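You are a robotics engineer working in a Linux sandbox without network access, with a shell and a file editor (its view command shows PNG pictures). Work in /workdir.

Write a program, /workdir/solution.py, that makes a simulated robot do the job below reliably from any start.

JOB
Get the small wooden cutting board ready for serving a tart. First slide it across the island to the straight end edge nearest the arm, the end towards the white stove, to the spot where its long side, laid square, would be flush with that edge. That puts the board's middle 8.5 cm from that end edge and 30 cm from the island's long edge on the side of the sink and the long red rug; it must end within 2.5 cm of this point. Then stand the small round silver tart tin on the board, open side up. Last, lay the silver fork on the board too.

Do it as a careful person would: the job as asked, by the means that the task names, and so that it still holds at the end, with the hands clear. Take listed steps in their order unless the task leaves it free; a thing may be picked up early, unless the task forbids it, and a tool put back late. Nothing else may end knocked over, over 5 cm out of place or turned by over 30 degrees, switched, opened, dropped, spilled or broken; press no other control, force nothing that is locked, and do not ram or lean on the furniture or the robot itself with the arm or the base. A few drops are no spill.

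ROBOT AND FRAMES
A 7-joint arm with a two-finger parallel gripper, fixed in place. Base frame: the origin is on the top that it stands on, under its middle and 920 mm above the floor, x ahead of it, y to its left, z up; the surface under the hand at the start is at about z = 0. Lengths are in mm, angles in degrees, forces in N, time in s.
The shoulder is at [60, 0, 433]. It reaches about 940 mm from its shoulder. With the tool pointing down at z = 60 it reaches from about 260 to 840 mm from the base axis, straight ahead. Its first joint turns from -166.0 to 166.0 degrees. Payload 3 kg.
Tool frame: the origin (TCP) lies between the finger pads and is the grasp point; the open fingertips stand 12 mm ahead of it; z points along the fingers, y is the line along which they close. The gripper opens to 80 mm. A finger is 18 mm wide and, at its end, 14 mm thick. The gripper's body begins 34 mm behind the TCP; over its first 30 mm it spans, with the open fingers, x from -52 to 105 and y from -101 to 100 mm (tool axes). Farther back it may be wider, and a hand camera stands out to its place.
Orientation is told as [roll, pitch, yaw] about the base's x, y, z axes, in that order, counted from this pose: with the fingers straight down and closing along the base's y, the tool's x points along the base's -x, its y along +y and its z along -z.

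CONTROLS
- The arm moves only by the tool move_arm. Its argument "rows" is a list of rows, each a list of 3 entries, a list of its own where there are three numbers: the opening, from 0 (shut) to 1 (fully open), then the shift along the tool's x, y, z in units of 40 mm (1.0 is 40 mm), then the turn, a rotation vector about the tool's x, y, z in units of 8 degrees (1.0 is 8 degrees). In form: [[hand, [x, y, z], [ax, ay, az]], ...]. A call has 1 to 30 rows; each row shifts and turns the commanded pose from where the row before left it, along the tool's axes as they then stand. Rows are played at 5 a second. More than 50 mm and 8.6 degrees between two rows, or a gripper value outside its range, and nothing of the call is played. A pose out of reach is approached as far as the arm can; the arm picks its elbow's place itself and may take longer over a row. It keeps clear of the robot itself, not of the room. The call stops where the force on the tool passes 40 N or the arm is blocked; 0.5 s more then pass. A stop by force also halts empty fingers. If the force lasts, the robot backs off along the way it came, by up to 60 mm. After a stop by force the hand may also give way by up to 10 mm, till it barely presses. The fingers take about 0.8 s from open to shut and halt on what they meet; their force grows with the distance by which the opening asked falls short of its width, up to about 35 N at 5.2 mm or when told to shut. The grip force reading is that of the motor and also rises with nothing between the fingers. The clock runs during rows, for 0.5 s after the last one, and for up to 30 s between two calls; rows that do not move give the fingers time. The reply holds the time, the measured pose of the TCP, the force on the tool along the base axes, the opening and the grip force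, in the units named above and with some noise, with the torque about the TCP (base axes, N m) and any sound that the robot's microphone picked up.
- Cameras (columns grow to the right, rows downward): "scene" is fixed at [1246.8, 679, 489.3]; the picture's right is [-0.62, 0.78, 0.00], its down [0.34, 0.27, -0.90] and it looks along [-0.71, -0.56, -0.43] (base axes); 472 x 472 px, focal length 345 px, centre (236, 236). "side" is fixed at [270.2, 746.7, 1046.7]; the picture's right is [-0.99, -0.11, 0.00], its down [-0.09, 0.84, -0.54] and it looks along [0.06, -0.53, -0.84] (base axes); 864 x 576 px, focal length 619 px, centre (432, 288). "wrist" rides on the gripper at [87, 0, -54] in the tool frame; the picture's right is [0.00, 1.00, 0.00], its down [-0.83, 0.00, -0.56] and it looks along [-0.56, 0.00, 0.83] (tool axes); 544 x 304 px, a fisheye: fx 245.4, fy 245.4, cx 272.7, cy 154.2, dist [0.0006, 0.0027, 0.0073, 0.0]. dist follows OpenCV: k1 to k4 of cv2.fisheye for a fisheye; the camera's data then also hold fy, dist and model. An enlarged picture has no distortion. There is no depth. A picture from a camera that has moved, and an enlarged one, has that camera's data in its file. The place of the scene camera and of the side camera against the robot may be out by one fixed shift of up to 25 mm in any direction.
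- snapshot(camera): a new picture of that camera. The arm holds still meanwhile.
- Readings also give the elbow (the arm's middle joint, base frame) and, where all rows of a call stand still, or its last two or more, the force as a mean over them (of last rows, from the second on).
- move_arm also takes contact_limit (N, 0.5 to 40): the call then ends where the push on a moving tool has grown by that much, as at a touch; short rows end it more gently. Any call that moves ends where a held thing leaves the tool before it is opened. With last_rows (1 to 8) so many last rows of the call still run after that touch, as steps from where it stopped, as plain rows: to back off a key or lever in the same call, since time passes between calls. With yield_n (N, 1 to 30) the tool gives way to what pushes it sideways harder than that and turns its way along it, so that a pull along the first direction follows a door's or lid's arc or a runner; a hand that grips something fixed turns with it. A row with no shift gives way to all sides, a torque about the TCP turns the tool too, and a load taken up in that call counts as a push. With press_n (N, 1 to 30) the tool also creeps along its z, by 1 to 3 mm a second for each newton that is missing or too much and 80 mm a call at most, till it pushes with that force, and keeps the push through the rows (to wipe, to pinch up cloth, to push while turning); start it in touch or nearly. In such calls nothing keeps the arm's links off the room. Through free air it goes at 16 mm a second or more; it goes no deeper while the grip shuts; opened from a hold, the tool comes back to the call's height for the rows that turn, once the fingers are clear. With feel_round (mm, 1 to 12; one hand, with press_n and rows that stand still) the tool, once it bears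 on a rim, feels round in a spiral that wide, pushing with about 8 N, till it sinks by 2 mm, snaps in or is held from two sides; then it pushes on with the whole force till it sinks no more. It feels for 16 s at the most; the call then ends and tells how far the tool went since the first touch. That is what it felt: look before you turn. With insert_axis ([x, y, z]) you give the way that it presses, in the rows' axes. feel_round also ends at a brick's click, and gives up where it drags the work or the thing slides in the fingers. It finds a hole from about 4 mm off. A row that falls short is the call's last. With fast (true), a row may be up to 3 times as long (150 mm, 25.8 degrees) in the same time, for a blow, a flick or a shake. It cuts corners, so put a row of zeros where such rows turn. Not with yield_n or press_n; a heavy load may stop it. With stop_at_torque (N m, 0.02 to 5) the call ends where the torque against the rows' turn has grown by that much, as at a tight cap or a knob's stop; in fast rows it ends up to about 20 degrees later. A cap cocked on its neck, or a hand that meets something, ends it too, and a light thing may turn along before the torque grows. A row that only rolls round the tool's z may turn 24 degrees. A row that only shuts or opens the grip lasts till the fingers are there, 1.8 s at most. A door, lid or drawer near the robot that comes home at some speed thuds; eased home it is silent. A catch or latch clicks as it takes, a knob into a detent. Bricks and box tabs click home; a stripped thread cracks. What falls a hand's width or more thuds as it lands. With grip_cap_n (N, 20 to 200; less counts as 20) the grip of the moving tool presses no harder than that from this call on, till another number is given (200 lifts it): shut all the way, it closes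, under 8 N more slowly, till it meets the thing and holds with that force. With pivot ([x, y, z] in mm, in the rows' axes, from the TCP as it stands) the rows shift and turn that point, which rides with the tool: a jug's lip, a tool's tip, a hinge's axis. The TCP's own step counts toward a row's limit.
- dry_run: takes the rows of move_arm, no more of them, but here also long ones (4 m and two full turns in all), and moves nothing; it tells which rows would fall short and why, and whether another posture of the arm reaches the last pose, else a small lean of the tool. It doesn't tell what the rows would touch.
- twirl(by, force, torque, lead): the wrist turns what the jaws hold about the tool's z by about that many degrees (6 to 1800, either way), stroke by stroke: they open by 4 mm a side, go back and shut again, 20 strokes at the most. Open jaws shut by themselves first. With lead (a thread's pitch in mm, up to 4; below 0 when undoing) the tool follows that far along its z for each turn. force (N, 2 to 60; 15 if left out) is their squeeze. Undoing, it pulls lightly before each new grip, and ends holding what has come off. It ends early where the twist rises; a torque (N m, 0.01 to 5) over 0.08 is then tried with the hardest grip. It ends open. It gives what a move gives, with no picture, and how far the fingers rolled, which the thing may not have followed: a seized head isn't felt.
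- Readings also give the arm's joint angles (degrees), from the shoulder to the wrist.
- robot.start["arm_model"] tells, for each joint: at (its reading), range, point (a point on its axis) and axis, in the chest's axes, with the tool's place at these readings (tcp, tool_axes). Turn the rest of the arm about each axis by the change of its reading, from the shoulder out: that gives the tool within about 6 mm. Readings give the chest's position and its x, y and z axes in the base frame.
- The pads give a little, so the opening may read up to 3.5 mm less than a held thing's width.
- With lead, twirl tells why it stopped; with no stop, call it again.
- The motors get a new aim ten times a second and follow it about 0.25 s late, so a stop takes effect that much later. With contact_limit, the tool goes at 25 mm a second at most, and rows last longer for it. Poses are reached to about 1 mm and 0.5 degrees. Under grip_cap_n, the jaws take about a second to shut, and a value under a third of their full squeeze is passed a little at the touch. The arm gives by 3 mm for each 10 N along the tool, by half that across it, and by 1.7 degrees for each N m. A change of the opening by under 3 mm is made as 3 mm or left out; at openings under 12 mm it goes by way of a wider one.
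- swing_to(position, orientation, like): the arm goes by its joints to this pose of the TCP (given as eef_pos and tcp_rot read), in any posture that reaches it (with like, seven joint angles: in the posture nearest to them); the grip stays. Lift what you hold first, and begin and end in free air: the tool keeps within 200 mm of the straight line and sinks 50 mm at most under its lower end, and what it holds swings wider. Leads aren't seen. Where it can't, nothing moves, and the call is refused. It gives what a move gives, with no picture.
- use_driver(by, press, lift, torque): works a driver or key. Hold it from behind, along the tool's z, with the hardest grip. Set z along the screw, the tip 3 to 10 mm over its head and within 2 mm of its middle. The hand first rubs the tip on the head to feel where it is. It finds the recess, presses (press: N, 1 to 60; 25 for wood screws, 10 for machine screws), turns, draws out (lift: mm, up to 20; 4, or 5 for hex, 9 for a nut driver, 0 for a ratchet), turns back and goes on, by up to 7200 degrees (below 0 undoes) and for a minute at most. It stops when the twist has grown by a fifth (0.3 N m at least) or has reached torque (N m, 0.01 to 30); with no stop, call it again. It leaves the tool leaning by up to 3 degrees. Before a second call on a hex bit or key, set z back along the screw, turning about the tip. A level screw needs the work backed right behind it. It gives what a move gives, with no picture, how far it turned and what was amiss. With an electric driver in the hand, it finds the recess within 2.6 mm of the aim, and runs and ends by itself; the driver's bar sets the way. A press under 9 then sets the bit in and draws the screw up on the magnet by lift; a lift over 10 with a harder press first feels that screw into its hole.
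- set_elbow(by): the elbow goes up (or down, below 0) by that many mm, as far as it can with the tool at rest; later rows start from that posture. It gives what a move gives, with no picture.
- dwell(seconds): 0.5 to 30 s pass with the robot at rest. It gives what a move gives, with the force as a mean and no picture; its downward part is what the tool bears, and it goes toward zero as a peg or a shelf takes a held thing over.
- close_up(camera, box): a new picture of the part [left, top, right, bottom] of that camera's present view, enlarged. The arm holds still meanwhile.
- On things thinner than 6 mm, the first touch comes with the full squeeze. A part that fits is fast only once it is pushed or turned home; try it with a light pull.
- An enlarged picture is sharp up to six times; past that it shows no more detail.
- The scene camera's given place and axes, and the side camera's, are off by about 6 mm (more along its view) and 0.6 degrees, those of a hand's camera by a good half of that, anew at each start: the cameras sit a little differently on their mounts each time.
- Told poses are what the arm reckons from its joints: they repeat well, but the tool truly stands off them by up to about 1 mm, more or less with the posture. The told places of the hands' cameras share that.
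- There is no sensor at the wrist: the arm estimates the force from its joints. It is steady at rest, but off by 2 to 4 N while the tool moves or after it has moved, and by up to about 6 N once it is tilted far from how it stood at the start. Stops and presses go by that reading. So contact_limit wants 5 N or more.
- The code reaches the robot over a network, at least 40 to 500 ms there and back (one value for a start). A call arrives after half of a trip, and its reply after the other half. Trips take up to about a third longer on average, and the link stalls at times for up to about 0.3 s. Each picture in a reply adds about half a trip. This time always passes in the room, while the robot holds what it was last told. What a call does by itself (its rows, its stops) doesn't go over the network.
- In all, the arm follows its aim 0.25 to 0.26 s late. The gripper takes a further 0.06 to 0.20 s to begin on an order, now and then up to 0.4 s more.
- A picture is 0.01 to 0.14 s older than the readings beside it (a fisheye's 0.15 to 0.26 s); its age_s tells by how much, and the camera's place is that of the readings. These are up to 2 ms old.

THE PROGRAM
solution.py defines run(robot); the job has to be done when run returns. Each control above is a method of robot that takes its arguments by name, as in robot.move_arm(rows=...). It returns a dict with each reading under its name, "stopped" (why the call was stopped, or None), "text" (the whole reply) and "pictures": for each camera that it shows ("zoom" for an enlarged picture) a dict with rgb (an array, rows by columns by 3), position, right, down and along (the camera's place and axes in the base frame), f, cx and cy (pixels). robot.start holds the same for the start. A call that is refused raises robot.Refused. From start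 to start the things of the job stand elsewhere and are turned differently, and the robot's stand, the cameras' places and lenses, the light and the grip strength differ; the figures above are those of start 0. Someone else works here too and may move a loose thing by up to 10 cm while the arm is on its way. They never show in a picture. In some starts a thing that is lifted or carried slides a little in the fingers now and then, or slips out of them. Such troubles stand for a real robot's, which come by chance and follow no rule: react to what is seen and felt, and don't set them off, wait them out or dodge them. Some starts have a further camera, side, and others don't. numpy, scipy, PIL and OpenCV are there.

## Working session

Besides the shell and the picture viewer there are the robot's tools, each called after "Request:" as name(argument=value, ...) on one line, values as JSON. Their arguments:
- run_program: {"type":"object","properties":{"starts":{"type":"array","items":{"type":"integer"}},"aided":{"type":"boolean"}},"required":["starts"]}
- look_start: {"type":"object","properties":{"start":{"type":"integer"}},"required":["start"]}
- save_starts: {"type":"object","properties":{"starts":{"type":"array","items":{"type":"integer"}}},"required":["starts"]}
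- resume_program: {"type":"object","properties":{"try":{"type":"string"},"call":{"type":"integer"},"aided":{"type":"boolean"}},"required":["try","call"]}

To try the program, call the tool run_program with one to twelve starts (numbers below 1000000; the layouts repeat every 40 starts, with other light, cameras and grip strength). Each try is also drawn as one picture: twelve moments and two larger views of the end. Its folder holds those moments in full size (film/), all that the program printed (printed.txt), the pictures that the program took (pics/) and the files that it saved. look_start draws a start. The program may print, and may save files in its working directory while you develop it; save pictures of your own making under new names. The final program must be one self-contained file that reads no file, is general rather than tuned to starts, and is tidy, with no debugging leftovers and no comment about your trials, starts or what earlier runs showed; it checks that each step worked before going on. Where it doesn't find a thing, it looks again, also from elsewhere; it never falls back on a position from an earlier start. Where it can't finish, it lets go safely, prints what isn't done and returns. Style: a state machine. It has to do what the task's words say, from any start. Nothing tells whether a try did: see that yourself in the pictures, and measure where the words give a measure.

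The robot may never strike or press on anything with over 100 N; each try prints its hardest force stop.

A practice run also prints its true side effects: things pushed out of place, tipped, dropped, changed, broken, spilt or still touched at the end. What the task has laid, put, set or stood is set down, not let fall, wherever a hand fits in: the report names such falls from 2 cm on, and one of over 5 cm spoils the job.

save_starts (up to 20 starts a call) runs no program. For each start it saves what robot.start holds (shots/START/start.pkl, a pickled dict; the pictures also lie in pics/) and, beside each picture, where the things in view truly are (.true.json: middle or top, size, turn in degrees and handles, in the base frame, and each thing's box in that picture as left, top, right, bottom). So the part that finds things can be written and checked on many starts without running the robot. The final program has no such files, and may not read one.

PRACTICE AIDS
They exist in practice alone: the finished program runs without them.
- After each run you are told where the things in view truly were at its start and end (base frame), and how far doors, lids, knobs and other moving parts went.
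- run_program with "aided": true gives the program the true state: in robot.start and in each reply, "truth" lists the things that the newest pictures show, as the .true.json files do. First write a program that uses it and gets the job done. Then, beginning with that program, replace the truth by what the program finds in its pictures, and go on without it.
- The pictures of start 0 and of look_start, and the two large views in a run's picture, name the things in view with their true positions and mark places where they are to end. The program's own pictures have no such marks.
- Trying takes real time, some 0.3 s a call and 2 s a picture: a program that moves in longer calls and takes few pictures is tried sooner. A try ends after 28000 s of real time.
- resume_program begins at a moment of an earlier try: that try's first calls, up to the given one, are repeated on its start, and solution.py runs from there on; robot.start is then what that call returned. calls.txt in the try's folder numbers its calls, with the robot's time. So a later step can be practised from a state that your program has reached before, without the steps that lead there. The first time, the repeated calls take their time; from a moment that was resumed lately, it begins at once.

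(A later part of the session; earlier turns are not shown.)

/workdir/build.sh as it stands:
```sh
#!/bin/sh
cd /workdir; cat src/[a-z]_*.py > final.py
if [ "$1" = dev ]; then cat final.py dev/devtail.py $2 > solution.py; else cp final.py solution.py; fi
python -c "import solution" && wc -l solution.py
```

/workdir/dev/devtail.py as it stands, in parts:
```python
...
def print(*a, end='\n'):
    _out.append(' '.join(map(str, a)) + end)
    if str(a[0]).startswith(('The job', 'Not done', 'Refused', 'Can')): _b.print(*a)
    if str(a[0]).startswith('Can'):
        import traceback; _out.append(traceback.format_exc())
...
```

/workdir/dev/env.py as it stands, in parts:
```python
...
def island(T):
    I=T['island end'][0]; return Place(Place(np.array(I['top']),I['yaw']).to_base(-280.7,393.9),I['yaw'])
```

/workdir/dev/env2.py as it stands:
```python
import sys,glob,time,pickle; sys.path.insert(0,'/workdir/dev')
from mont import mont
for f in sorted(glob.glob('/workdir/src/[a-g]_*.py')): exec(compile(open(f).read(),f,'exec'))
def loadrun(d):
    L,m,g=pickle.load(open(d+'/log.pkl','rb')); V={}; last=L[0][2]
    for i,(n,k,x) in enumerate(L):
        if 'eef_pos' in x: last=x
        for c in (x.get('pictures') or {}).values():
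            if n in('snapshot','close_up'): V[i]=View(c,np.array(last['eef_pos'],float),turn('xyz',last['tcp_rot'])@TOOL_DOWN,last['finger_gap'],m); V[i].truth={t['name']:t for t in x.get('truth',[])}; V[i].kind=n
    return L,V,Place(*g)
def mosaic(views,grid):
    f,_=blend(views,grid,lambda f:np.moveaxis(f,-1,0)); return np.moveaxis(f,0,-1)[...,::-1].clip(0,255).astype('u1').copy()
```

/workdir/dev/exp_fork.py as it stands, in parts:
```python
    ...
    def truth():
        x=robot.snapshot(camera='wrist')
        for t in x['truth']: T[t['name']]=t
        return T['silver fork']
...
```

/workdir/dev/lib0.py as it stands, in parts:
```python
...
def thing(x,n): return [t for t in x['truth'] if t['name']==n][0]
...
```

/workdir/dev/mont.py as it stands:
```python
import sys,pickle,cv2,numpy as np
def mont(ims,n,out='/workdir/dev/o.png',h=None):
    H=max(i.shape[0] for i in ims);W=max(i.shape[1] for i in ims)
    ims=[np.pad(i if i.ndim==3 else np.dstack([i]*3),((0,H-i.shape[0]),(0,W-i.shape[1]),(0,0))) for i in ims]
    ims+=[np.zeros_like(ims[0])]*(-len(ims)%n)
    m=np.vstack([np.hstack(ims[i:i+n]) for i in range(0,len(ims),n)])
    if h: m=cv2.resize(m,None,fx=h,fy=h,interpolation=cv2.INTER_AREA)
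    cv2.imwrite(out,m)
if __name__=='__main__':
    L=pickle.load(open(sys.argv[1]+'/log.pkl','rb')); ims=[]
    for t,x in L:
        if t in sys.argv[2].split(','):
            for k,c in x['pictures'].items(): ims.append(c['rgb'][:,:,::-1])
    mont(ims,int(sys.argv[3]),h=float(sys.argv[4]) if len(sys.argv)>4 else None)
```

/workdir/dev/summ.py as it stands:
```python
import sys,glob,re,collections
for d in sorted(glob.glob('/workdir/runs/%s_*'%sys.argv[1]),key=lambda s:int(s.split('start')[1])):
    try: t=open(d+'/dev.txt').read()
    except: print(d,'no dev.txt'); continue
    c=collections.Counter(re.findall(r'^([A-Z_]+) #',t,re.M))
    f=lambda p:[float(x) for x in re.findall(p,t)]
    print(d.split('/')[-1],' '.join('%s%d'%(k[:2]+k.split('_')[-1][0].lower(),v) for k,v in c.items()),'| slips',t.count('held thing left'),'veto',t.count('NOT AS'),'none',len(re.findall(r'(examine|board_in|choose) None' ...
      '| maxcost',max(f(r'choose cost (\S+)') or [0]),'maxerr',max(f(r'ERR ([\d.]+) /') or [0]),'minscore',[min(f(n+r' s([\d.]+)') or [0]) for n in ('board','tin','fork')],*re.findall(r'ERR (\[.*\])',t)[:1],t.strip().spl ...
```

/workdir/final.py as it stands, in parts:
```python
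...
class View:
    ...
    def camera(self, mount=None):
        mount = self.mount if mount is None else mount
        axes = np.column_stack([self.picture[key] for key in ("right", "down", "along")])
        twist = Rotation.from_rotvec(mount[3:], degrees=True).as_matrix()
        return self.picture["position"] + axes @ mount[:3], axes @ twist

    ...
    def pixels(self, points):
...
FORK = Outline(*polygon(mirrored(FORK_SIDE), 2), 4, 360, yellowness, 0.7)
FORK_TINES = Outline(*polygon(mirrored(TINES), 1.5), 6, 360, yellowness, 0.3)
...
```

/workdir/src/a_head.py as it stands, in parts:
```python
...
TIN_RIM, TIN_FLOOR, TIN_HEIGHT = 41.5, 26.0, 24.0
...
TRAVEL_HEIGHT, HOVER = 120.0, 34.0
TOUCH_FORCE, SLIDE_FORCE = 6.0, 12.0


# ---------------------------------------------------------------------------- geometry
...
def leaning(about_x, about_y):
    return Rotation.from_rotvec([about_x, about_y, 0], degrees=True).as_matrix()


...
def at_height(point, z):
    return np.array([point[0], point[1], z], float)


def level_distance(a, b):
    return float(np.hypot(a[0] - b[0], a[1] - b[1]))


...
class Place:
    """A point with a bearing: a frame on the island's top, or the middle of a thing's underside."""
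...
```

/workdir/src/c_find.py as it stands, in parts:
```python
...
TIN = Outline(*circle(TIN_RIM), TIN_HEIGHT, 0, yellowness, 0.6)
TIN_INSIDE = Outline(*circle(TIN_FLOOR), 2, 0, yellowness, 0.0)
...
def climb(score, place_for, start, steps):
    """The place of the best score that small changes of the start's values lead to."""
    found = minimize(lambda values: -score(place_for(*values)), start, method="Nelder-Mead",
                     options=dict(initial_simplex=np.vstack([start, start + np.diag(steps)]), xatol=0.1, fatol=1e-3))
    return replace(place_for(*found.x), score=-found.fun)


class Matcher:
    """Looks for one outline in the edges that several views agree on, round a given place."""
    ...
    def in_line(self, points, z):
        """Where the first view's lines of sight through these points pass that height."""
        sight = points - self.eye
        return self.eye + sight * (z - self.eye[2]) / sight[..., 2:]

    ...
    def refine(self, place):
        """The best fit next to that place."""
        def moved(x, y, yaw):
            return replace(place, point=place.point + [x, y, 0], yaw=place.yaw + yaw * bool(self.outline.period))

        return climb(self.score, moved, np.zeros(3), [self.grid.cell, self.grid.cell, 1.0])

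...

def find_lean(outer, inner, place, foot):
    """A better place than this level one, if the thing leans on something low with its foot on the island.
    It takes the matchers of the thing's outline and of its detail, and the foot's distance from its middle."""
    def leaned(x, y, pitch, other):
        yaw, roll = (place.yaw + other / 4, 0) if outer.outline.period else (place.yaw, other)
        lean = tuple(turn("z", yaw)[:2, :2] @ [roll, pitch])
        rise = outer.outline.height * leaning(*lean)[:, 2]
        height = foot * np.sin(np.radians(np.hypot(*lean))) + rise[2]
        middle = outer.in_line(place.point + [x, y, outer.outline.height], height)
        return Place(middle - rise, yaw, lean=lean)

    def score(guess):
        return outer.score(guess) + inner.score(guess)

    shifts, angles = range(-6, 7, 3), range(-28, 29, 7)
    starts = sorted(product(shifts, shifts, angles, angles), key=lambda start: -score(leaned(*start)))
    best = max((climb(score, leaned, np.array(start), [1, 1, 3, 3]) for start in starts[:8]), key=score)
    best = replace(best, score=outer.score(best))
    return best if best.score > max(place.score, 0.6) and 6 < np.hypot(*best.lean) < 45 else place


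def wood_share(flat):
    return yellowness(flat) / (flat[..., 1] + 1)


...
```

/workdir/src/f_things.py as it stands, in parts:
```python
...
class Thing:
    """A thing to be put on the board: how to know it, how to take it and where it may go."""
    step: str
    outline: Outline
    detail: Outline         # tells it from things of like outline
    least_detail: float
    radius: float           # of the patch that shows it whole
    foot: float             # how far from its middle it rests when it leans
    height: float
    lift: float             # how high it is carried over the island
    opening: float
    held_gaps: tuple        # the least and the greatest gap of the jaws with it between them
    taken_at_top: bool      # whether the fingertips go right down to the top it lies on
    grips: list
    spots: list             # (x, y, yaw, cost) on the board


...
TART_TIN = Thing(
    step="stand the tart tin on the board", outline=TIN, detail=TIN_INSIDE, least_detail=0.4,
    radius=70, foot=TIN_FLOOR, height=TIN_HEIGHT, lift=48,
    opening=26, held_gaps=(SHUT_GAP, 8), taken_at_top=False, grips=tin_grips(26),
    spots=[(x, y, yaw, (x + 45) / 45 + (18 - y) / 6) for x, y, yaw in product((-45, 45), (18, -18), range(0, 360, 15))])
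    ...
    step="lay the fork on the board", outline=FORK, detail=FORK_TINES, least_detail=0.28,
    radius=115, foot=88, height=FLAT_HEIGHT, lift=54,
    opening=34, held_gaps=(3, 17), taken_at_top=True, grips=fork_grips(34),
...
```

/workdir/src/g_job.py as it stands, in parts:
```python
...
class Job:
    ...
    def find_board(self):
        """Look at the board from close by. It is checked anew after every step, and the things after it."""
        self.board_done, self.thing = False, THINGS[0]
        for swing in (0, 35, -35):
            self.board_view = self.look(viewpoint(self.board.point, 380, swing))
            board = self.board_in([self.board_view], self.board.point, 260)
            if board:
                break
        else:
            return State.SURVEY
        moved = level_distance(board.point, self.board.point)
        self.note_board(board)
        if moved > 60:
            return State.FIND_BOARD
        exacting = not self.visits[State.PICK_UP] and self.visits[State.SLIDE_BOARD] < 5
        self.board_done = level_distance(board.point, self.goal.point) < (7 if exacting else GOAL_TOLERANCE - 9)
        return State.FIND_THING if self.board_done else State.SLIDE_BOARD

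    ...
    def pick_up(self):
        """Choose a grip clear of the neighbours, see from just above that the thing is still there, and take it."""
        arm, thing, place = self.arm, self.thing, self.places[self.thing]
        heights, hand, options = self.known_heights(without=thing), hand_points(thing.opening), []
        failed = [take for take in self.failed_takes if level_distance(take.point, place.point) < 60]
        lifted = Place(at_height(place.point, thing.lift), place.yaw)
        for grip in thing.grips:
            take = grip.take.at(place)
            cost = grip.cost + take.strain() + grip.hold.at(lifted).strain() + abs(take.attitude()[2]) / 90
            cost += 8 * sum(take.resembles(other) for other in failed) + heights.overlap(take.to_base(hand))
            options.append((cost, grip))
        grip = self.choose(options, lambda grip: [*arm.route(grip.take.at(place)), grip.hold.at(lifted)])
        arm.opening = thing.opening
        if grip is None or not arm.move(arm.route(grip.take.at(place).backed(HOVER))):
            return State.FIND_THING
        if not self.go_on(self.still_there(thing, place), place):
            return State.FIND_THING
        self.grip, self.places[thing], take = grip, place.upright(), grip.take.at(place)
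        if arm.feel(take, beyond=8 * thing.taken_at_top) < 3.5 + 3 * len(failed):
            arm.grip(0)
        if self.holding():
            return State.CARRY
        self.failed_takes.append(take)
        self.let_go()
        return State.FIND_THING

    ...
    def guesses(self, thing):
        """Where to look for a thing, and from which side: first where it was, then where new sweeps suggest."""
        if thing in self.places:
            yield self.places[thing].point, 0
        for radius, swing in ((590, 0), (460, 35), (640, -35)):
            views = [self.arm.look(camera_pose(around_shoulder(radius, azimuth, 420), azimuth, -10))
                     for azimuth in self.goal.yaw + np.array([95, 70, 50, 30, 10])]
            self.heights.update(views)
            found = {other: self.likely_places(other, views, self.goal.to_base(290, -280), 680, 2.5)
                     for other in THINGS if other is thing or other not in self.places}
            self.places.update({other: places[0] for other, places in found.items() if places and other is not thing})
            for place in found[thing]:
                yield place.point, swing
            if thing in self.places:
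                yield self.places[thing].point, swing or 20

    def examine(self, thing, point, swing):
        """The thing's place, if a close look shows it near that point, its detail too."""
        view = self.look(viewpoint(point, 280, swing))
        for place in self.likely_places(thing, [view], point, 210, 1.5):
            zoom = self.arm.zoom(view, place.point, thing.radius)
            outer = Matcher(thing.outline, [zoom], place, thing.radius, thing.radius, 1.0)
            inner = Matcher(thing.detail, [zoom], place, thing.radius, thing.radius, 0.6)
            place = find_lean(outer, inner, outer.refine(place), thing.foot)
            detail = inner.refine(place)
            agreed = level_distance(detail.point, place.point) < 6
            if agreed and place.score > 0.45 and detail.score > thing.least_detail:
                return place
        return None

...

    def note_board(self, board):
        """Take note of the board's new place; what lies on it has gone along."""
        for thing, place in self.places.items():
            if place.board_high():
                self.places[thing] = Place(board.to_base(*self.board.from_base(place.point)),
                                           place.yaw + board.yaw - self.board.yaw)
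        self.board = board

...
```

```bash
cd /workdir && python - <<'E'
import re
def sub(f,a,b):
    t=open(f).read(); assert t.count(a)==1,(f,a,t.count(a)); open(f,'w').write(t.replace(a,b))
t=open('src/c_find.py').read()
i=t.index('def find_lean'); j=t.index('def wood_share')
t=t[:i]+'''def find_lean(rim, floor, place):
    """A better place than this level one, if the tin leans on something low with its foot on the island.
    It takes the matchers of the tin's rim and of its floor, which shift against each other as it leans."""
    def leaned(x, y, *lean):
        rise = TIN_HEIGHT * leaning(*lean)[:, 2]
        height = TIN_FLOOR * np.sin(np.radians(np.hypot(*lean))) + rise[2]
        return Place(rim.in_line(place.point + [x, y, TIN_HEIGHT], height) - rise, place.yaw, lean=lean)

    def score(guess):
        return rim.score(guess) + floor.score(guess)

    shifts, angles = range(-6, 7, 3), range(-28, 29, 7)
    starts = sorted(product(shifts, shifts, angles, angles), key=lambda start: -score(leaned(*start)))
    best = max((climb(score, leaned, np.array(start), [1, 1, 3, 3]) for start in starts[:8]), key=score)
    best = replace(best, score=rim.score(best))
    return best if best.score > max(place.score, 0.6) and 6 < np.hypot(*best.lean) < 45 else place


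'''+t[j:]
open('src/c_find.py','w').write(t)
sub('src/f_things.py',"    foot: float             # how far from its middle it rests when it leans\n","")
sub('src/f_things.py',"radius=70, foot=TIN_FLOOR, ","radius=70, ")
sub('src/f_things.py',"radius=115, foot=88, ","radius=115, ")
sub('src/g_job.py',"""            place = find_lean(outer, inner, outer.refine(place), thing.foot)
""","""            place = outer.refine(place)
            if thing is TART_TIN:
                place = find_lean(outer, inner, place)
""")
sub('src/g_job.py',"""        if thing in self.places:
            yield self.places[thing].point, 0
""","""        if thing in self.places:
            point = self.places[thing].point
            yield point, SWINGS[len(self.failed_near(point)) % len(SWINGS)]
""")
sub('src/g_job.py',"for radius, swing in ((590, 0), (460, 35), (640, -35)):","for radius, swing in zip((590, 460, 640), SWINGS):")
sub('src/g_job.py',"for swing in (0, 35, -35):","for swing in SWINGS:")
sub('src/g_job.py',"        failed = [take for take in self.failed_takes if level_distance(take.point, place.point) < 60]\n","        failed = self.failed_near(place.point)\n")
sub('src/g_job.py',"""    def note_board(self, board):""","""    def failed_near(self, point):
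        return [take for take in self.failed_takes if level_distance(take.point, point) < 60]

    def note_board(self, board):""")
sub('src/g_job.py',"(7 if exacting else","(10 if exacting else")
sub('src/a_head.py',"TOUCH_FORCE, SLIDE_FORCE = 6.0, 12.0\n","TOUCH_FORCE, SLIDE_FORCE = 6.0, 12.0\nSWINGS = 0, 35, -35             # the sides from which a thing is looked at, in turn\n")
E
./build.sh dev; cat > dev/leantest.py <<'E'
exec(open('/workdir/dev/env2.py').read())
for d in sorted(glob.glob('/workdir/runs/01[5-9]_*')+glob.glob('/workdir/runs/022_*')):
    try: L,V,goal=loadrun(d)
    except Exception as e: continue
    out=[]
    for k,v in V.items():
        T=v.truth.get('tart tin')
        if v.kind!='close_up' or not T: continue
        c=np.array(T['centre'],float); px=np.array(v.pixels(c)); sh=np.array(v.picture['rgb'].shape[1::-1])
        if np.abs(px/sh-0.5).max()>0.15: continue
        p=Place(at_height(c,22*(c[2]>32)),goal.yaw)
        o=Matcher(TIN,[v],p,70,70,1.0); i=Matcher(TIN_INSIDE,[v],p,70,70,0.6)
        r=find_lean(o,i,o.refine(p)); l=np.hypot(*r.lean)
        out.append('%d/%d'%(T['tilt'],l) if l or T['tilt'] else '.')
    print(d[-11:],' '.join(out),flush=True)
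E
timeout 560 python dev/leantest.py
```

```text
1260 solution.py
015_start46 . 11/9 11/9 .
015_start47 . 9/11 .
015_start49 . . .
015_start55 . . .
016_start46 . 12/11 12/10 24/22 24/22 24/22 24/23 24/23 24/22 24/22 24/22 24/23 24/23 24/22 24/22 24/22
016_start47 . . . . . . . .
016_start49 . 12/12 29/27 29/27 29/26 29/26 29/26 29/26 29/26 29/26 29/26 29/26 29/26 29/26
016_start55 . 12/11 12/10 . . . . . .
017_start46 . . 30/28 . . . . .
017_start49 . 10/10 28/26 . . . . .
017_start56 . 3/8 3/8 180/0 180/0 180/0 180/0
017_start59 . . . . . . . .
018_start40 . . . . .
018_start45 . . . . .
018_start52 . . . . .
19_start121 . . .
19_start122 . . .
19_start131 . . .
19_start137 . . . .
19_start138 . . . . .
019_start83 . . . .
019_start84 . . .
019_start85 . . .
019_start88 . . .
019_start90 . . .
019_start94 . . .
019_start96 . . . .
022_start30 . .
022_start35 . . .
022_start36 . . .
022_start37 . . . .
022_start38 . . . .
```

Request:
run_program(starts=[30,70,110,71,73,77,79,76,75,78], aided=true)

```text
start 30: the program ran to its end; ended at 181 s after 104 calls; force stops 0; side effects: none; picture: runs/023_start30/film.png
truly, at the start (base frame, mm): bread board middle [182.0, 390.0, 11.0], turned -45.0 degrees; island end top [389.0, 92.0, 0.0], turned -45.0 degrees; tart tin middle [835.0, -36.0, 12.0], turned 117.0 degrees; silver fork middle [887.0, -135.0, 5.0], turned 42.0 degrees; dish cloth middle [469.0, 170.0, 1.0], its own corners [[304.0, 161.0, 1.0], [472.0, 8.0, 1.0], [627.0, 177.0, 1.0], [459.0, 330.0, 1.0]], 100% lying open; wooden spoon middle [672.0, 64.0, 4.0], turned 40.0 degrees; walnut middle [789.0, 65.0, 13.0], turned -52.0 degrees; walnut middle [591.0, -119.0, 13.0], turned -58.0 degrees
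truly, at the end (base frame, mm): bread board middle [469.0, 571.0, 11.0], turned -45.0 degrees; island end top [389.0, 92.0, 0.0], turned -45.0 degrees; tart tin middle [450.0, 613.0, 34.0], turned -179.0 degrees; silver fork middle [432.0, 536.0, 27.0], turned 135.0 degrees; dish cloth middle [469.0, 170.0, 1.0], its own corners [[304.0, 161.0, 1.0], [472.0, 8.0, 1.0], [627.0, 177.0, 1.0], [459.0, 330.0, 1.0]], 100% lying open
truly, parts that move: top island drawer slides from 0 (shut) to 390 (open) mm: 0 at the start, 0 to 0 on the way, 0 at the end; second island drawer slides from 0 (shut) to 390 (open) mm: 0 at the start, 0 to 0 on the way, 0 at the end
The job is done.

start 70: the program ran to its end; ended at 326 s after 195 calls; force stops 0; side effects: none; picture: runs/023_start70/film.png
truly, at the start (base frame, mm): bread board middle [182.0, 390.0, 11.0], turned -45.0 degrees; island end top [389.0, 92.0, 0.0], turned -45.0 degrees; tart tin middle [835.0, -36.0, 12.0], turned 117.0 degrees; silver fork middle [887.0, -135.0, 5.0], turned 42.0 degrees; dish cloth middle [469.0, 170.0, 1.0], its own corners [[304.0, 161.0, 1.0], [472.0, 8.0, 1.0], [627.0, 177.0, 1.0], [459.0, 330.0, 1.0]], 100% lying open; wooden spoon middle [672.0, 64.0, 4.0], turned 40.0 degrees; walnut middle [591.0, -119.0, 13.0], turned -58.0 degrees; walnut middle [789.0, 65.0, 13.0], turned -52.0 degrees; walnut middle [867.0, 115.0, 13.0], turned -46.0 degrees
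truly, at the end (base frame, mm): bread board middle [467.0, 568.0, 11.0], turned -46.0 degrees; island end top [389.0, 92.0, 0.0], turned -45.0 degrees; tart tin middle [451.0, 609.0, 34.0], turned 162.0 degrees; silver fork middle [431.0, 528.0, 27.0], turned 136.0 degrees; dish cloth middle [469.0, 170.0, 1.0], its own corners [[304.0, 161.0, 1.0], [472.0, 8.0, 1.0], [627.0, 177.0, 1.0], [459.0, 330.0, 1.0]], 100% lying open
truly, parts that move: second island drawer slides from 0 (shut) to 390 (open) mm: 0 at the start, 0 to 0 on the way, 0 at the end
The job is done.

start 110: the program ran to its end; ended at 332 s after 165 calls; force stops 1, the hardest at 40 N; side effects: none; picture: runs/023_start110/film.png
truly, at the start (base frame, mm): bread board middle [182.0, 390.0, 11.0], turned -45.0 degrees; island end top [389.0, 92.0, 0.0], turned -45.0 degrees; tart tin middle [835.0, -36.0, 12.0], turned 117.0 degrees; silver fork middle [887.0, -135.0, 5.0], turned 42.0 degrees; dish cloth middle [469.0, 170.0, 1.0], its own corners [[304.0, 161.0, 1.0], [472.0, 8.0, 1.0], [627.0, 177.0, 1.0], [459.0, 330.0, 1.0]], 100% lying open
truly, at the end (base frame, mm): bread board middle [466.0, 566.0, 11.0], turned -48.0 degrees; island end top [389.0, 92.0, 0.0], turned -45.0 degrees; tart tin middle [450.0, 608.0, 34.0], turned -179.0 degrees; silver fork middle [430.0, 528.0, 27.0], turned 132.0 degrees; dish cloth middle [469.0, 170.0, 1.0], its own corners [[304.0, 161.0, 1.0], [472.0, 8.0, 1.0], [627.0, 177.0, 1.0], [459.0, 330.0, 1.0]], 100% lying open
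truly, parts that move: top island drawer slides from 0 (shut) to 390 (open) mm: 0 at the start, 0 to 0 on the way, 0 at the end; second island drawer slides from 0 (shut) to 390 (open) mm: 0 at the start, 0 to 0 on the way, 0 at the end; bowl drawer slides from 0 (shut) to 390 (open) mm: 0 at the start, 0 to 0 on the way, 0 at the end
The job is done.

start 71: the program ran to its end; ended at 195 s after 120 calls; force stops 0; side effects: none; picture: runs/023_start71/film.png
truly, at the start (base frame, mm): bread board middle [49.0, 380.0, 11.0], turned -45.0 degrees; island end top [354.0, 127.0, 0.0], turned -45.0 degrees; tart tin middle [730.0, -12.0, 12.0], turned -153.0 degrees; silver fork middle [899.0, -70.0, 5.0], turned 33.0 degrees; walnut middle [556.0, -84.0, 13.0], turned -58.0 degrees; silver soup spoon middle [672.0, -177.0, 4.0], turned -40.0 degrees; cake plate middle [504.0, -277.0, 17.0], turned -45.0 degrees; cake plate middle [504.0, -277.0, 10.0], turned -45.0 degrees; wooden spoon middle [636.0, 99.0, 4.0], turned 40.0 degrees; walnut middle [754.0, 101.0, 13.0], turned -52.0 degrees; dish cloth middle [434.0, 206.0, 1.0], its own corners [[268.0, 196.0, 1.0], [436.0, 44.0, 1.0], [591.0, 212.0, 1.0], [423.0, 365.0, 1.0]], 100% lying open; knob middle [149.0, -205.0, 275.0], turned -45.0 degrees; walnut middle [831.0, 151.0, 13.0], turned -46.0 degrees; kitchen roll middle [149.0, -205.0, 125.0], turned -45.0 degrees
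truly, at the end (base frame, mm): bread board middle [434.0, 601.0, 11.0], turned -47.0 degrees; island end top [354.0, 127.0, 0.0], turned -45.0 degrees; tart tin middle [416.0, 646.0, 34.0], turned -95.0 degrees; silver fork middle [396.0, 564.0, 27.0], turned 133.0 degrees; dish cloth middle [434.0, 206.0, 1.0], its own corners [[268.0, 196.0, 1.0], [436.0, 44.0, 1.0], [591.0, 212.0, 1.0], [423.0, 365.0, 1.0]], 100% lying open
truly, parts that move: top island drawer slides from 0 (shut) to 390 (open) mm: 0 at the start, 0 to 0 on the way, 0 at the end; bowl drawer slides from 0 (shut) to 390 (open) mm: 0 at the start, 0 to 0 on the way, 0 at the end; second island drawer slides from 0 (shut) to 390 (open) mm: 0 at the start, 0 to 0 on the way, 0 at the end
The job is done.

start 73: the program ran to its end; ended at 166 s after 85 calls; force stops 0; side effects: none; picture: runs/023_start73/film.png
truly, at the start (base frame, mm): bread board middle [235.0, 489.0, 11.0], turned -45.0 degrees; island end top [354.0, 127.0, 0.0], turned -45.0 degrees; tart tin middle [809.0, -92.0, 12.0], turned -70.0 degrees; silver fork middle [890.0, 25.0, 5.0], turned -52.0 degrees; dish cloth middle [434.0, 206.0, 1.0], its own corners [[268.0, 196.0, 1.0], [436.0, 44.0, 1.0], [591.0, 212.0, 1.0], [423.0, 365.0, 1.0]], 100% lying open
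truly, at the end (base frame, mm): bread board middle [433.0, 608.0, 11.0], turned -45.0 degrees; island end top [354.0, 127.0, 0.0], turned -45.0 degrees; tart tin middle [409.0, 656.0, 34.0], turned 11.0 degrees; silver fork middle [400.0, 551.0, 27.0], turned -45.0 degrees; dish cloth middle [434.0, 206.0, 1.0], its own corners [[268.0, 196.0, 1.0], [436.0, 44.0, 1.0], [591.0, 212.0, 1.0], [423.0, 365.0, 1.0]], 100% lying open
truly, parts that move: second island drawer slides from 0 (shut) to 390 (open) mm: 0 at the start, 0 to 0 on the way, 0 at the end
The job is done.

start 77: the program ran to its end; ended at 196 s after 100 calls; force stops 0; side effects: none; picture: runs/023_start77/film.png
truly, at the start (base frame, mm): bread board middle [314.0, 540.0, 11.0], turned -45.0 degrees; island end top [354.0, 57.0, 0.0], turned -45.0 degrees; tart tin middle [924.0, -68.0, 12.0], turned 176.0 degrees; silver fork middle [733.0, -232.0, 5.0], turned -45.0 degrees; wooden spoon middle [636.0, 29.0, 4.0], turned 40.0 degrees; dish cloth middle [434.0, 135.0, 1.0], its own corners [[268.0, 125.0, 1.0], [436.0, -27.0, 1.0], [591.0, 142.0, 1.0], [423.0, 294.0, 1.0]], 100% lying open; walnut middle [754.0, 30.0, 13.0], turned -52.0 degrees; walnut middle [556.0, -154.0, 13.0], turned -58.0 degrees; walnut middle [831.0, 80.0, 13.0], turned -46.0 degrees; silver soup spoon middle [672.0, -247.0, 4.0], turned -40.0 degrees
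truly, at the end (base frame, mm): bread board middle [427.0, 537.0, 11.0], turned -44.0 degrees; island end top [354.0, 57.0, 0.0], turned -45.0 degrees; tart tin middle [405.0, 584.0, 34.0], turned -123.0 degrees; silver fork middle [394.0, 497.0, 27.0], turned 137.0 degrees; dish cloth middle [434.0, 135.0, 1.0], its own corners [[268.0, 125.0, 1.0], [436.0, -27.0, 1.0], [591.0, 142.0, 1.0], [423.0, 294.0, 1.0]], 100% lying open
truly, parts that move: top island drawer slides from 0 (shut) to 390 (open) mm: 0 at the start, 0 to 0 on the way, 0 at the end
The job is done.

start 79: the program ran to its end; ended at 154 s after 85 calls; force stops 0; side effects: none; picture: runs/023_start79/film.png
truly, at the start (base frame, mm): bread board middle [157.0, 496.0, 11.0], turned -45.0 degrees; island end top [354.0, 127.0, 0.0], turned -45.0 degrees; tart tin middle [716.0, -5.0, 12.0], turned -22.0 degrees; silver fork middle [831.0, -135.0, 5.0], turned -132.0 degrees; walnut middle [556.0, -84.0, 13.0], turned -58.0 degrees; wooden spoon middle [636.0, 99.0, 4.0], turned 40.0 degrees; silver soup spoon middle [672.0, -177.0, 4.0], turned -40.0 degrees; cake plate middle [504.0, -277.0, 17.0], turned -45.0 degrees; cake plate middle [504.0, -277.0, 10.0], turned -45.0 degrees; walnut middle [754.0, 101.0, 13.0], turned -52.0 degrees; dish cloth middle [434.0, 206.0, 1.0], its own corners [[268.0, 196.0, 1.0], [436.0, 44.0, 1.0], [591.0, 212.0, 1.0], [423.0, 365.0, 1.0]], 100% lying open; walnut middle [831.0, 151.0, 13.0], turned -46.0 degrees; knob middle [149.0, -205.0, 275.0], turned -45.0 degrees
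truly, at the end (base frame, mm): bread board middle [435.0, 609.0, 11.0], turned -45.0 degrees; island end top [354.0, 127.0, 0.0], turned -45.0 degrees; tart tin middle [419.0, 657.0, 34.0], turned 33.0 degrees; silver fork middle [386.0, 571.0, 27.0], turned -44.0 degrees; dish cloth middle [434.0, 206.0, 1.0], its own corners [[268.0, 196.0, 1.0], [436.0, 44.0, 1.0], [591.0, 212.0, 1.0], [423.0, 365.0, 1.0]], 100% lying open
truly, parts that move: second island drawer slides from 0 (shut) to 390 (open) mm: 0 at the start, 0 to 0 on the way, 0 at the end
The job is done.

start 76: the program ran to its end; ended at 216 s after 115 calls; force stops 0; side effects: none; picture: runs/023_start76/film.png
truly, at the start (base frame, mm): bread board middle [99.0, 379.0, 11.0], turned -45.0 degrees; island end top [389.0, 92.0, 0.0], turned -45.0 degrees; tart tin middle [854.0, -56.0, 12.0], turned -171.0 degrees; silver fork middle [813.0, -183.0, 5.0], turned 137.0 degrees; dish cloth middle [469.0, 170.0, 1.0], its own corners [[304.0, 161.0, 1.0], [472.0, 8.0, 1.0], [627.0, 177.0, 1.0], [459.0, 330.0, 1.0]], 100% lying open; wooden spoon middle [672.0, 64.0, 4.0], turned 40.0 degrees; walnut middle [591.0, -119.0, 13.0], turned -58.0 degrees; walnut middle [789.0, 65.0, 13.0], turned -52.0 degrees; knob middle [184.0, -240.0, 275.0], turned -45.0 degrees
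truly, at the end (base frame, mm): bread board middle [471.0, 574.0, 11.0], turned -46.0 degrees; island end top [389.0, 92.0, 0.0], turned -45.0 degrees; tart tin middle [451.0, 617.0, 34.0], turned -109.0 degrees; silver fork middle [425.0, 529.0, 27.0], turned -45.0 degrees; dish cloth middle [469.0, 170.0, 1.0], its own corners [[304.0, 161.0, 1.0], [472.0, 8.0, 1.0], [627.0, 177.0, 1.0], [459.0, 330.0, 1.0]], 100% lying open
truly, parts that move: top island drawer slides from 0 (shut) to 390 (open) mm: 0 at the start, 0 to 0 on the way, 0 at the end; second island drawer slides from 0 (shut) to 390 (open) mm: 0 at the start, 0 to 0 on the way, 0 at the end; bowl drawer slides from 0 (shut) to 390 (open) mm: 0 at the start, 0 to 0 on the way, 0 at the end
The job is done.

start 75: the program ran to its end; ended at 195 s after 102 calls; force stops 0; side effects: none; picture: runs/023_start75/film.png
truly, at the start (base frame, mm): bread board middle [363.0, 308.0, 11.0], turned -90.0 degrees; island end top [190.0, -210.0, 0.0], turned -90.0 degrees; tart tin middle [573.0, -684.0, 12.0], turned -137.0 degrees; silver fork middle [260.0, -640.0, 5.0], turned -94.0 degrees; dish cloth middle [302.0, -212.0, 1.0], its own corners [[178.0, -101.0, 1.0], [189.0, -328.0, 1.0], [418.0, -318.0, 1.0], [407.0, -92.0, 1.0]], 100% lying open
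truly, at the end (base frame, mm): bread board middle [588.0, 72.0, 11.0], turned -90.0 degrees; island end top [190.0, -210.0, 0.0], turned -90.0 degrees; tart tin middle [608.0, 114.0, 34.0], turned -84.0 degrees; silver fork middle [536.0, 70.0, 27.0], turned 90.0 degrees; dish cloth middle [302.0, -212.0, 1.0], its own corners [[178.0, -101.0, 1.0], [189.0, -328.0, 1.0], [418.0, -318.0, 1.0], [407.0, -92.0, 1.0]], 100% lying open
truly, parts that move: top island drawer slides from 0 (shut) to 390 (open) mm: 0 at the start, 0 to 0 on the way, 0 at the end; second island drawer slides from 0 (shut) to 390 (open) mm: 0 at the start, 0 to 0 on the way, 0 at the end
The job is done.

start 78: the program ran to its end; ended at 169 s after 95 calls; force stops 0; side effects: none; picture: runs/023_start78/film.png
truly, at the start (base frame, mm): bread board middle [317.0, 157.0, 11.0], turned -90.0 degrees; island end top [290.0, -110.0, 0.0], turned -90.0 degrees; tart tin middle [652.0, -579.0, 12.0], turned 6.0 degrees; silver fork middle [360.0, -540.0, 5.0], turned -94.0 degrees; walnut middle [284.0, -403.0, 13.0], turned -103.0 degrees; cake plate middle [110.0, -503.0, 17.0], turned -90.0 degrees; cake plate middle [110.0, -502.0, 10.0], turned -90.0 degrees; silver soup spoon middle [300.0, -550.0, 4.0], turned -85.0 degrees; wooden spoon middle [470.0, -330.0, 4.0], turned -5.0 degrees; knob middle [-90.0, -200.0, 275.0], turned -90.0 degrees; kitchen roll middle [-90.0, -200.0, 125.0], turned -90.0 degrees; dish cloth middle [402.0, -112.0, 1.0], its own corners [[278.0, -1.0, 1.0], [289.0, -228.0, 1.0], [518.0, -218.0, 1.0], [507.0, 8.0, 1.0]], 100% lying open; walnut middle [554.0, -412.0, 13.0], turned -97.0 degrees; kitchen roll stand middle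 [-90.0, -200.0, 138.0], turned -90.0 degrees
truly, at the end (base frame, mm): bread board middle [686.0, 170.0, 11.0], turned -92.0 degrees; island end top [290.0, -110.0, 0.0], turned -90.0 degrees; tart tin middle [701.0, 214.0, 34.0], turned 71.0 degrees; silver fork middle [633.0, 164.0, 27.0], turned 89.0 degrees; dish cloth middle [402.0, -112.0, 1.0], its own corners [[278.0, -1.0, 1.0], [289.0, -228.0, 1.0], [518.0, -218.0, 1.0], [507.0, 8.0, 1.0]], 100% lying open
truly, parts that move: second island drawer slides from 0 (shut) to 390 (open) mm: 0 at the start, 0 to 0 on the way, 0 at the end
The job is done.
```

```bash
cd /workdir && python dev/summ.py 023 | cut -c1-230; for s in 30 70 110; do echo "=== $s"; sed -n '/examine silver fork/,$p' runs/023_start$s/dev.txt | grep -v -E "^(FIND|   via)" | cut -c1-150 | head -60; done
```

```text
023_start30 SUs1 FIb5 SLb2 FIt6 PIu3 CAc2 SEd2 | slips 0 veto 0 none 0 dry 0 movefail 0 otherstops 0 | maxcost 46.0 maxerr 3.2 minscore [0.73, 0.86, 0.69] [-1.3  2.2  0. ] The job is done. end t=179 calls 104
023_start70 SUs1 FIb7 SLb2 FIt11 PIu7 CAc4 SEd2 | slips 2 veto 3 none 3 dry 0 movefail 0 otherstops 0 | maxcost 49.9 maxerr 2.9 minscore [0.78, 0.8, 0.45] [0.5 0.9 0. ] The job is done. end t=325 calls 195
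023_start71 SUs1 FIb6 SLb2 FIt8 PIu5 CAc3 SEd2 | slips 1 veto 3 none 0 dry 0 movefail 0 otherstops 0 | maxcost 22.2 maxerr 4.9 minscore [0.76, 0.83, 0.75] [-2.1  2.   0. ] The job is done. end t=194 calls 120
023_start73 SUs1 FIb4 SLb1 FIt5 PIu2 CAc2 SEd2 | slips 0 veto 0 none 0 dry 0 movefail 0 otherstops 0 | maxcost 25.7 maxerr 3.0 minscore [0.72, 0.87, 0.83] [-1.8  1.   0. ] The job is done. end t=164 calls 85
023_start75 SUs1 FIb6 SLb3 FIt5 PIu2 CAc2 SEd2 | slips 0 veto 1 none 0 dry 0 movefail 0 otherstops 0 | maxcost 3.4 maxerr 3.9 minscore [0.61, 0.83, 0.84] [-0.6  3.3  0. ] The job is done. end t=194 calls 102
023_start76 SUs1 FIb6 SLb2 FIt7 PIu3 CAc3 SEd2 | slips 1 veto 0 none 0 dry 0 movefail 0 otherstops 0 | maxcost 2.6 maxerr 2.8 minscore [0.76, 0.86, 0.68] [-1.   0.3  0. ] The job is done. end t=214 calls 115
023_start77 SUs1 FIb5 SLb1 FIt6 PIu3 CAc3 SEd2 | slips 1 veto 0 none 0 dry 0 movefail 0 otherstops 0 | maxcost 13.6 maxerr 4.0 minscore [0.72, 0.88, 0.76] [-0.4  0.5  0. ] The job is done. end t=194 calls 100
023_start78 SUs1 FIb5 SLb2 FIt5 PIu2 CAc2 SEd2 | slips 0 veto 0 none 0 dry 0 movefail 0 otherstops 0 | maxcost 4.6 maxerr 4.2 minscore [0.66, 0.86, 0.79] [-1.8  1.7  0. ] The job is done. end t=168 calls 95
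023_start79 SUs1 FIb4 SLb1 FIt5 PIu2 CAc2 SEd2 | slips 0 veto 0 none 0 dry 0 movefail 0 otherstops 0 | maxcost 10.7 maxerr 1.7 minscore [0.73, 0.87, 0.79] [-0.5  1.8  0. ] The job is done. end t=153 calls 85
023_start110 SUs1 FIb11 SLb4 FIt11 PIu5 CAc5 SEd2 | slips 3 veto 1 none 0 dry 0 movefail 0 otherstops 1 | maxcost 50.8 maxerr 2.5 minscore [0.63, 0.87, 0.73] [0.6 0.2 0. ] The job is done. end t=330 calls 165
=== 30
   examine silver fork s0.69 at [795, -201, 0] yaw 87 ERR 3.0 / -0.5 (tilt 0) 0
PICK_UP #72 t=124
   choose cost 46.0 (best 46.0) att [ 12. -28.  23.] strain 0.1 gripcost 40.2
   feel 0.5 q [-20, 84, 14, 56, 7, 16, -39]
   grip 0 gap 0.0 force 29.4
   grip 30 gap 30.0 force 0.0
   examine silver fork s0.74 at [790, -196, 0] yaw 78 ERR 2.5 / -0.3 (tilt 0) 35
PICK_UP #83 t=143
   choose cost 27.7 (best 27.7) att [ 12. -22.  28.] strain 0.7 gripcost 18.8
   feel 0.3 q [-19, 83, 13, 54, 5, 23, -42]
   grip 0 gap 12.4 force 43.3
CARRY #88 t=153
   choose cost 0.9 (best 0.9) att [25. -3. 83.] strain 0.0 [ -0. -52.  22.]
SET_DOWN #91 t=162
   feel 0.3 q [11, 68, 38, 96, -22, 31, -85]
   grip 30 gap 30.4 force 0.1
   board_in bread board s0.75 at [0, 0, 0] yaw 0 ERR 0.6 / -0.1 (tilt 0)
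   examine tart tin s0.88 at [-44, 15, 22] yaw 0 ERR 0.6 / 0.0 (tilt 0) 0
   examine silver fork s0.86 at [-4, -50, 22] yaw 180 ERR 3.2 / -0.5 (tilt 0) 0
The job is done.
end t=179 calls 104
=== 70
   examine silver fork s0.47 at [792, -204, 0] yaw 87 ERR 1.2 / -0.1 (tilt 0) 0
PICK_UP #108 t=182
   choose cost 49.3 (best 49.3) att [ 10. -23.  23.] strain 1.5 gripcost 37.5
   NOT AS EXPECTED; go on False
   examine None 0
   examine silver fork s0.47 at [792, -204, 0] yaw 87 ERR 1.0 / 0.0 (tilt 0) 0
PICK_UP #129 t=214
   choose cost 49.9 (best 49.9) att [ 10. -23.  24.] strain 1.7 gripcost 37.5
   NOT AS EXPECTED; go on True
   feel 0.1 q [-16, 83, 7, 53, 13, 22, -40]
   grip 0 gap 0.0 force 30.8
   grip 30 gap 29.9 force 0.0
   examine None 35
   examine silver fork s0.45 at [794, -203, 0] yaw 80 ERR 1.1 / 0.2 (tilt 0) 0
PICK_UP #156 t=257
   choose cost 41.2 (best 41.2) att [ 13. -21.  32.] strain 2.9 gripcost 18.8
   feel 0.0 q [-17, 83, 9, 51, 15, 26, -50]
   grip 0 gap 13.0 force 40.1
CARRY #161 t=267
   choose cost 0.8 (best 0.8) att [25. -3. 83.] strain 0.0 [  0. -52.  22.]
      #163 move_arm stopped: stopped in row 9: the held thing left the tool; the commanded pose is now the measured one | z 67.9 F [-0.2, -1.7, 0.5] g
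   MOVE FAILED [778. -92.  68.] [458. 501.  69.] [-24.5, 60.9, 18.6, 89.6, 14.2, 16.8, -69.2]
   grip 30 gap 29.9 force 0.1
   board_in bread board s0.78 at [0, -4, 0] yaw 0 ERR 1.6 / 1.0 (tilt 0)
   examine tart tin s0.83 at [-43, 14, 22] yaw 0 ERR 1.8 / 0.0 (tilt 0) 0
   examine silver fork s0.59 at [725, -214, 0] yaw 79 ERR 0.8 / 1.0 (tilt 0) 0
PICK_UP #174 t=288
   choose cost 1.5 (best 1.5) att [ 7. -7. 42.] strain 0.0 gripcost 1.0
   feel 0.2 q [-13, 77, 6, 60, 3, 36, -48]
   grip 0 gap 10.1 force 40.1
CARRY #179 t=299
   choose cost 0.7 (best 0.7) att [10. -2. 81.] strain 0.0 [  0. -52.  22.]
SET_DOWN #182 t=308
   feel 0.4 q [28, 60, 25, 98, -24, 28, -73]
   grip 30 gap 29.5 force 0.1
   board_in bread board s0.78 at [0, -4, 0] yaw 0 ERR 1.6 / 1.0 (tilt 0)
   examine tart tin s0.82 at [-43, 14, 22] yaw 0 ERR 1.6 / 0.0 (tilt 0) 0
   examine silver fork s0.61 at [0, -56, 22] yaw -180 ERR 2.2 / -0.6 (tilt 0) 0
The job is done.
end t=325 calls 195
=== 110
   examine silver fork s0.74 at [793, -200, 0] yaw 87 ERR 1.3 / -0.5 (tilt 0) 0
PICK_UP #94 t=186
   choose cost 50.8 (best 50.8) att [ 18. -24.  38.] strain 3.9 gripcost 21.5
   feel 0.0 q [-24, 86, 20, 50, 8, 25, -59]
   grip 0 gap 12.4 force 22.5
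CARRY #99 t=198
   choose cost 1.7 (best 1.7) att [30. -5. 80.] strain 0.0 [ -0. -52.  22.]
      #101 move_arm stopped: stopped in row 5: the held thing left the tool; the commanded pose is now the measured one | z 68.0 F [-1.8, -0.3, 2.5] g
   MOVE FAILED [ 836. -143.   68.] [454. 500.  69.] [-30.4, 74.3, 25.8, 66.3, 6.1, 29.0, -73.0]
   grip 30 gap 29.9 force 0.0
   board_in bread board s0.72 at [0, -6, 0] yaw -3 ERR 1.5 / 0.2 (tilt 0)
   examine tart tin s0.87 at [-42, 12, 22] yaw 0 ERR 1.8 / 0.0 (tilt 0) 0
   examine silver fork s0.75 at [795, -205, 0] yaw 79 ERR 2.1 / 0.0 (tilt 0) 0
PICK_UP #111 t=221
   choose cost 31.8 (best 31.8) att [ 13. -22.  31.] strain 1.6 gripcost 18.8
   feel -0.1 q [-21, 83, 15, 54, 3, 24, -43]
   grip 0 gap 12.7 force 23.1
CARRY #116 t=234
   choose cost 0.8 (best 0.8) att [25. -4. 80.] strain 0.0 [  0. -52.  22.]
      #118 move_arm stopped: stopped in row 14: the held thing left the tool; the commanded pose is now the measured one | z 68.1 F [0.4, 0.6, 2.1] ga
   MOVE FAILED [701. -30.  68.] [454. 500.  69.] [-32.4, 55.0, 27.2, 110.9, -0.4, 4.6, -61.2]
   grip 30 gap 29.9 force 0.0
   board_in bread board s0.71 at [1, -6, 0] yaw -3 ERR 1.7 / 0.3 (tilt 0)
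   examine tart tin s0.87 at [-42, 12, 22] yaw 0 ERR 1.9 / 0.0 (tilt 0) 0
   examine silver fork s0.82 at [621, -214, 0] yaw 86 ERR 2.5 / 0.2 (tilt 0) 0
PICK_UP #128 t=257
   choose cost 0.5 (best 0.5) att [ 0.  0. 44.] strain 0.0 gripcost 0.0
   feel 0.2 q [-9, 64, 7, 83, -12, 33, -37]
   grip 0 gap 10.1 force 22.7
CARRY #133 t=269
   choose cost 0.6 (best 0.6) att [ 0.  0. 78.] strain 0.0 [ -0. -52.  22.]
      #135 move_arm stopped: stopped in row 21: the held thing left the tool; the commanded pose is now the measured one | z 66.7 F [-0.4, 0.2, 0.9] g
   MOVE FAILED [602. 348.  67.] [438. 518.  66.] [12.5, 54.1, 20.5, 98.4, -30.6, 33.5, -59.5]
   grip 30 gap 29.9 force 0.0
   board_in bread board s0.72 at [1, -6, 0] yaw -3 ERR 1.8 / 0.3 (tilt 0)
   examine tart tin s0.87 at [-42, 12, 22] yaw 0 ERR 1.9 / 0.0 (tilt 0) 0
   examine silver fork s0.73 at [274, -71, 0] yaw 145 ERR 1.7 / -0.6 (tilt 0) 0
PICK_UP #145 t=290
   choose cost 0.8 (best 0.8) att [ 0.  0. 71.] strain 0.0 gripcost 0.0
   feel 0.2 q [13, 60, 16, 96, -30, 29, -52]
   grip 0 gap 10.1 force 23.4
CARRY #150 t=304
   choose cost 0.1 (best 0.1) att [ 0.  0. 78.] strain 0.0 [  0. -52.  22.]
SET_DOWN #152 t=309
   feel 0.0 q [31, 59, 23, 96, -38, 33, -56]
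   grip 30 gap 30.1 force 0.2
   board_in bread board s0.72 at [0, -6, 0] yaw -3 ERR 1.6 / 0.3 (tilt 0)
   examine tart tin s0.88 at [-42, 12, 22] yaw 0 ERR 2.0 / 0.0 (tilt 0) 0
   examine silver fork s0.85 at [-1, -57, 22] yaw 176 ERR 2.3 / -0.6 (tilt 0) 0
The job is done.
end t=330 calls 165
```

```bash
cd /workdir && cat > dev/fork70.py <<'E'
exec(open('/workdir/dev/env2.py').read())
L,V,goal=loadrun('/workdir/runs/023_start70')
ims=[]
for k,v in V.items():
    T=v.truth.get('silver fork')
    if not T or k<100 or k>158: continue
    p=Place(at_height(T['centre'],0),T['yaw']); px=np.array(v.pixels(p.point)); sh=np.array(v.picture['rgb'].shape[1::-1])
    if np.abs(px/sh-0.5).max()>0.45: continue
    o=Matcher(FORK,[v],p,115,115,1.0 if v.kind=='close_up' else 1.5).refine(p); i=Matcher(FORK_TINES,[v],p,115,115,0.6).refine(o)
    print(k,v.kind,'%.2f %.2f d %.1f'%(o.score,i.score,level_distance(o.point,i.point)),v.camera()[0].round())
    im=v.picture['rgb'][...,::-1]; s=300/im.shape[0]; im=cv2.resize(im,None,fx=s,fy=s); cv2.putText(im,'%d %.2f'%(k,o.score),(5,20),0,0.6,(255,255,255),1)
    if v.kind=='close_up' or np.linalg.norm(v.camera()[0]-p.point)<200: ims.append(np.pad(im,((0,0),(0,540-im.shape[1]),(0,0))))
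ims=ims[:9]; ims+=[ims[0]*0]*(-len(ims)%3)
cv2.imwrite('/workdir/dev/f70.png',np.vstack([np.hstack(ims[i:i+3]) for i in range(0,len(ims),3)]))
E
python dev/fork70.py
```

```text
101 snapshot 0.65 0.09 d 5.7 [649.  58. 422.]
103 snapshot 0.51 0.07 d 2.8 [ 634. -149.  421.]
105 snapshot 0.63 0.11 d 0.2 [ 548. -335.  421.]
107 snapshot 0.63 0.19 d 3.8 [ 756. -109.  283.]
108 close_up 0.47 0.43 d 5.8 [ 756. -109.  283.]
111 snapshot 0.23 0.00 d 0.0 [ 742. -181.   59.]
113 snapshot 0.56 0.15 d 3.3 [ 756. -108.  282.]
114 close_up 0.39 0.48 d 5.4 [ 756. -108.  282.]
120 snapshot 0.39 0.03 d 0.6 [593. 255. 421.]
122 snapshot 0.63 0.11 d 6.4 [650.  57. 422.]
124 snapshot 0.52 0.07 d 2.5 [ 633. -148.  423.]
126 snapshot 0.63 0.13 d 0.8 [ 547. -335.  420.]
128 snapshot 0.63 0.19 d 3.8 [ 756. -109.  281.]
129 close_up 0.47 0.43 d 5.9 [ 756. -109.  281.]
132 snapshot 0.23 0.00 d 0.0 [ 743. -181.   60.]
139 snapshot 0.50 0.25 d 4.2 [ 759. -156.  281.]
140 close_up 0.44 0.47 d 3.5 [ 759. -156.  281.]
147 snapshot 0.37 0.08 d 4.5 [595. 254. 422.]
149 snapshot 0.59 0.08 d 2.7 [648.  57. 423.]
151 snapshot 0.49 0.10 d 5.5 [ 633. -148.  422.]
153 snapshot 0.59 0.08 d 3.3 [ 547. -334.  422.]
155 snapshot 0.57 0.20 d 3.5 [ 757. -111.  281.]
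156 close_up 0.46 0.39 d 5.1 [ 757. -111.  281.]
```

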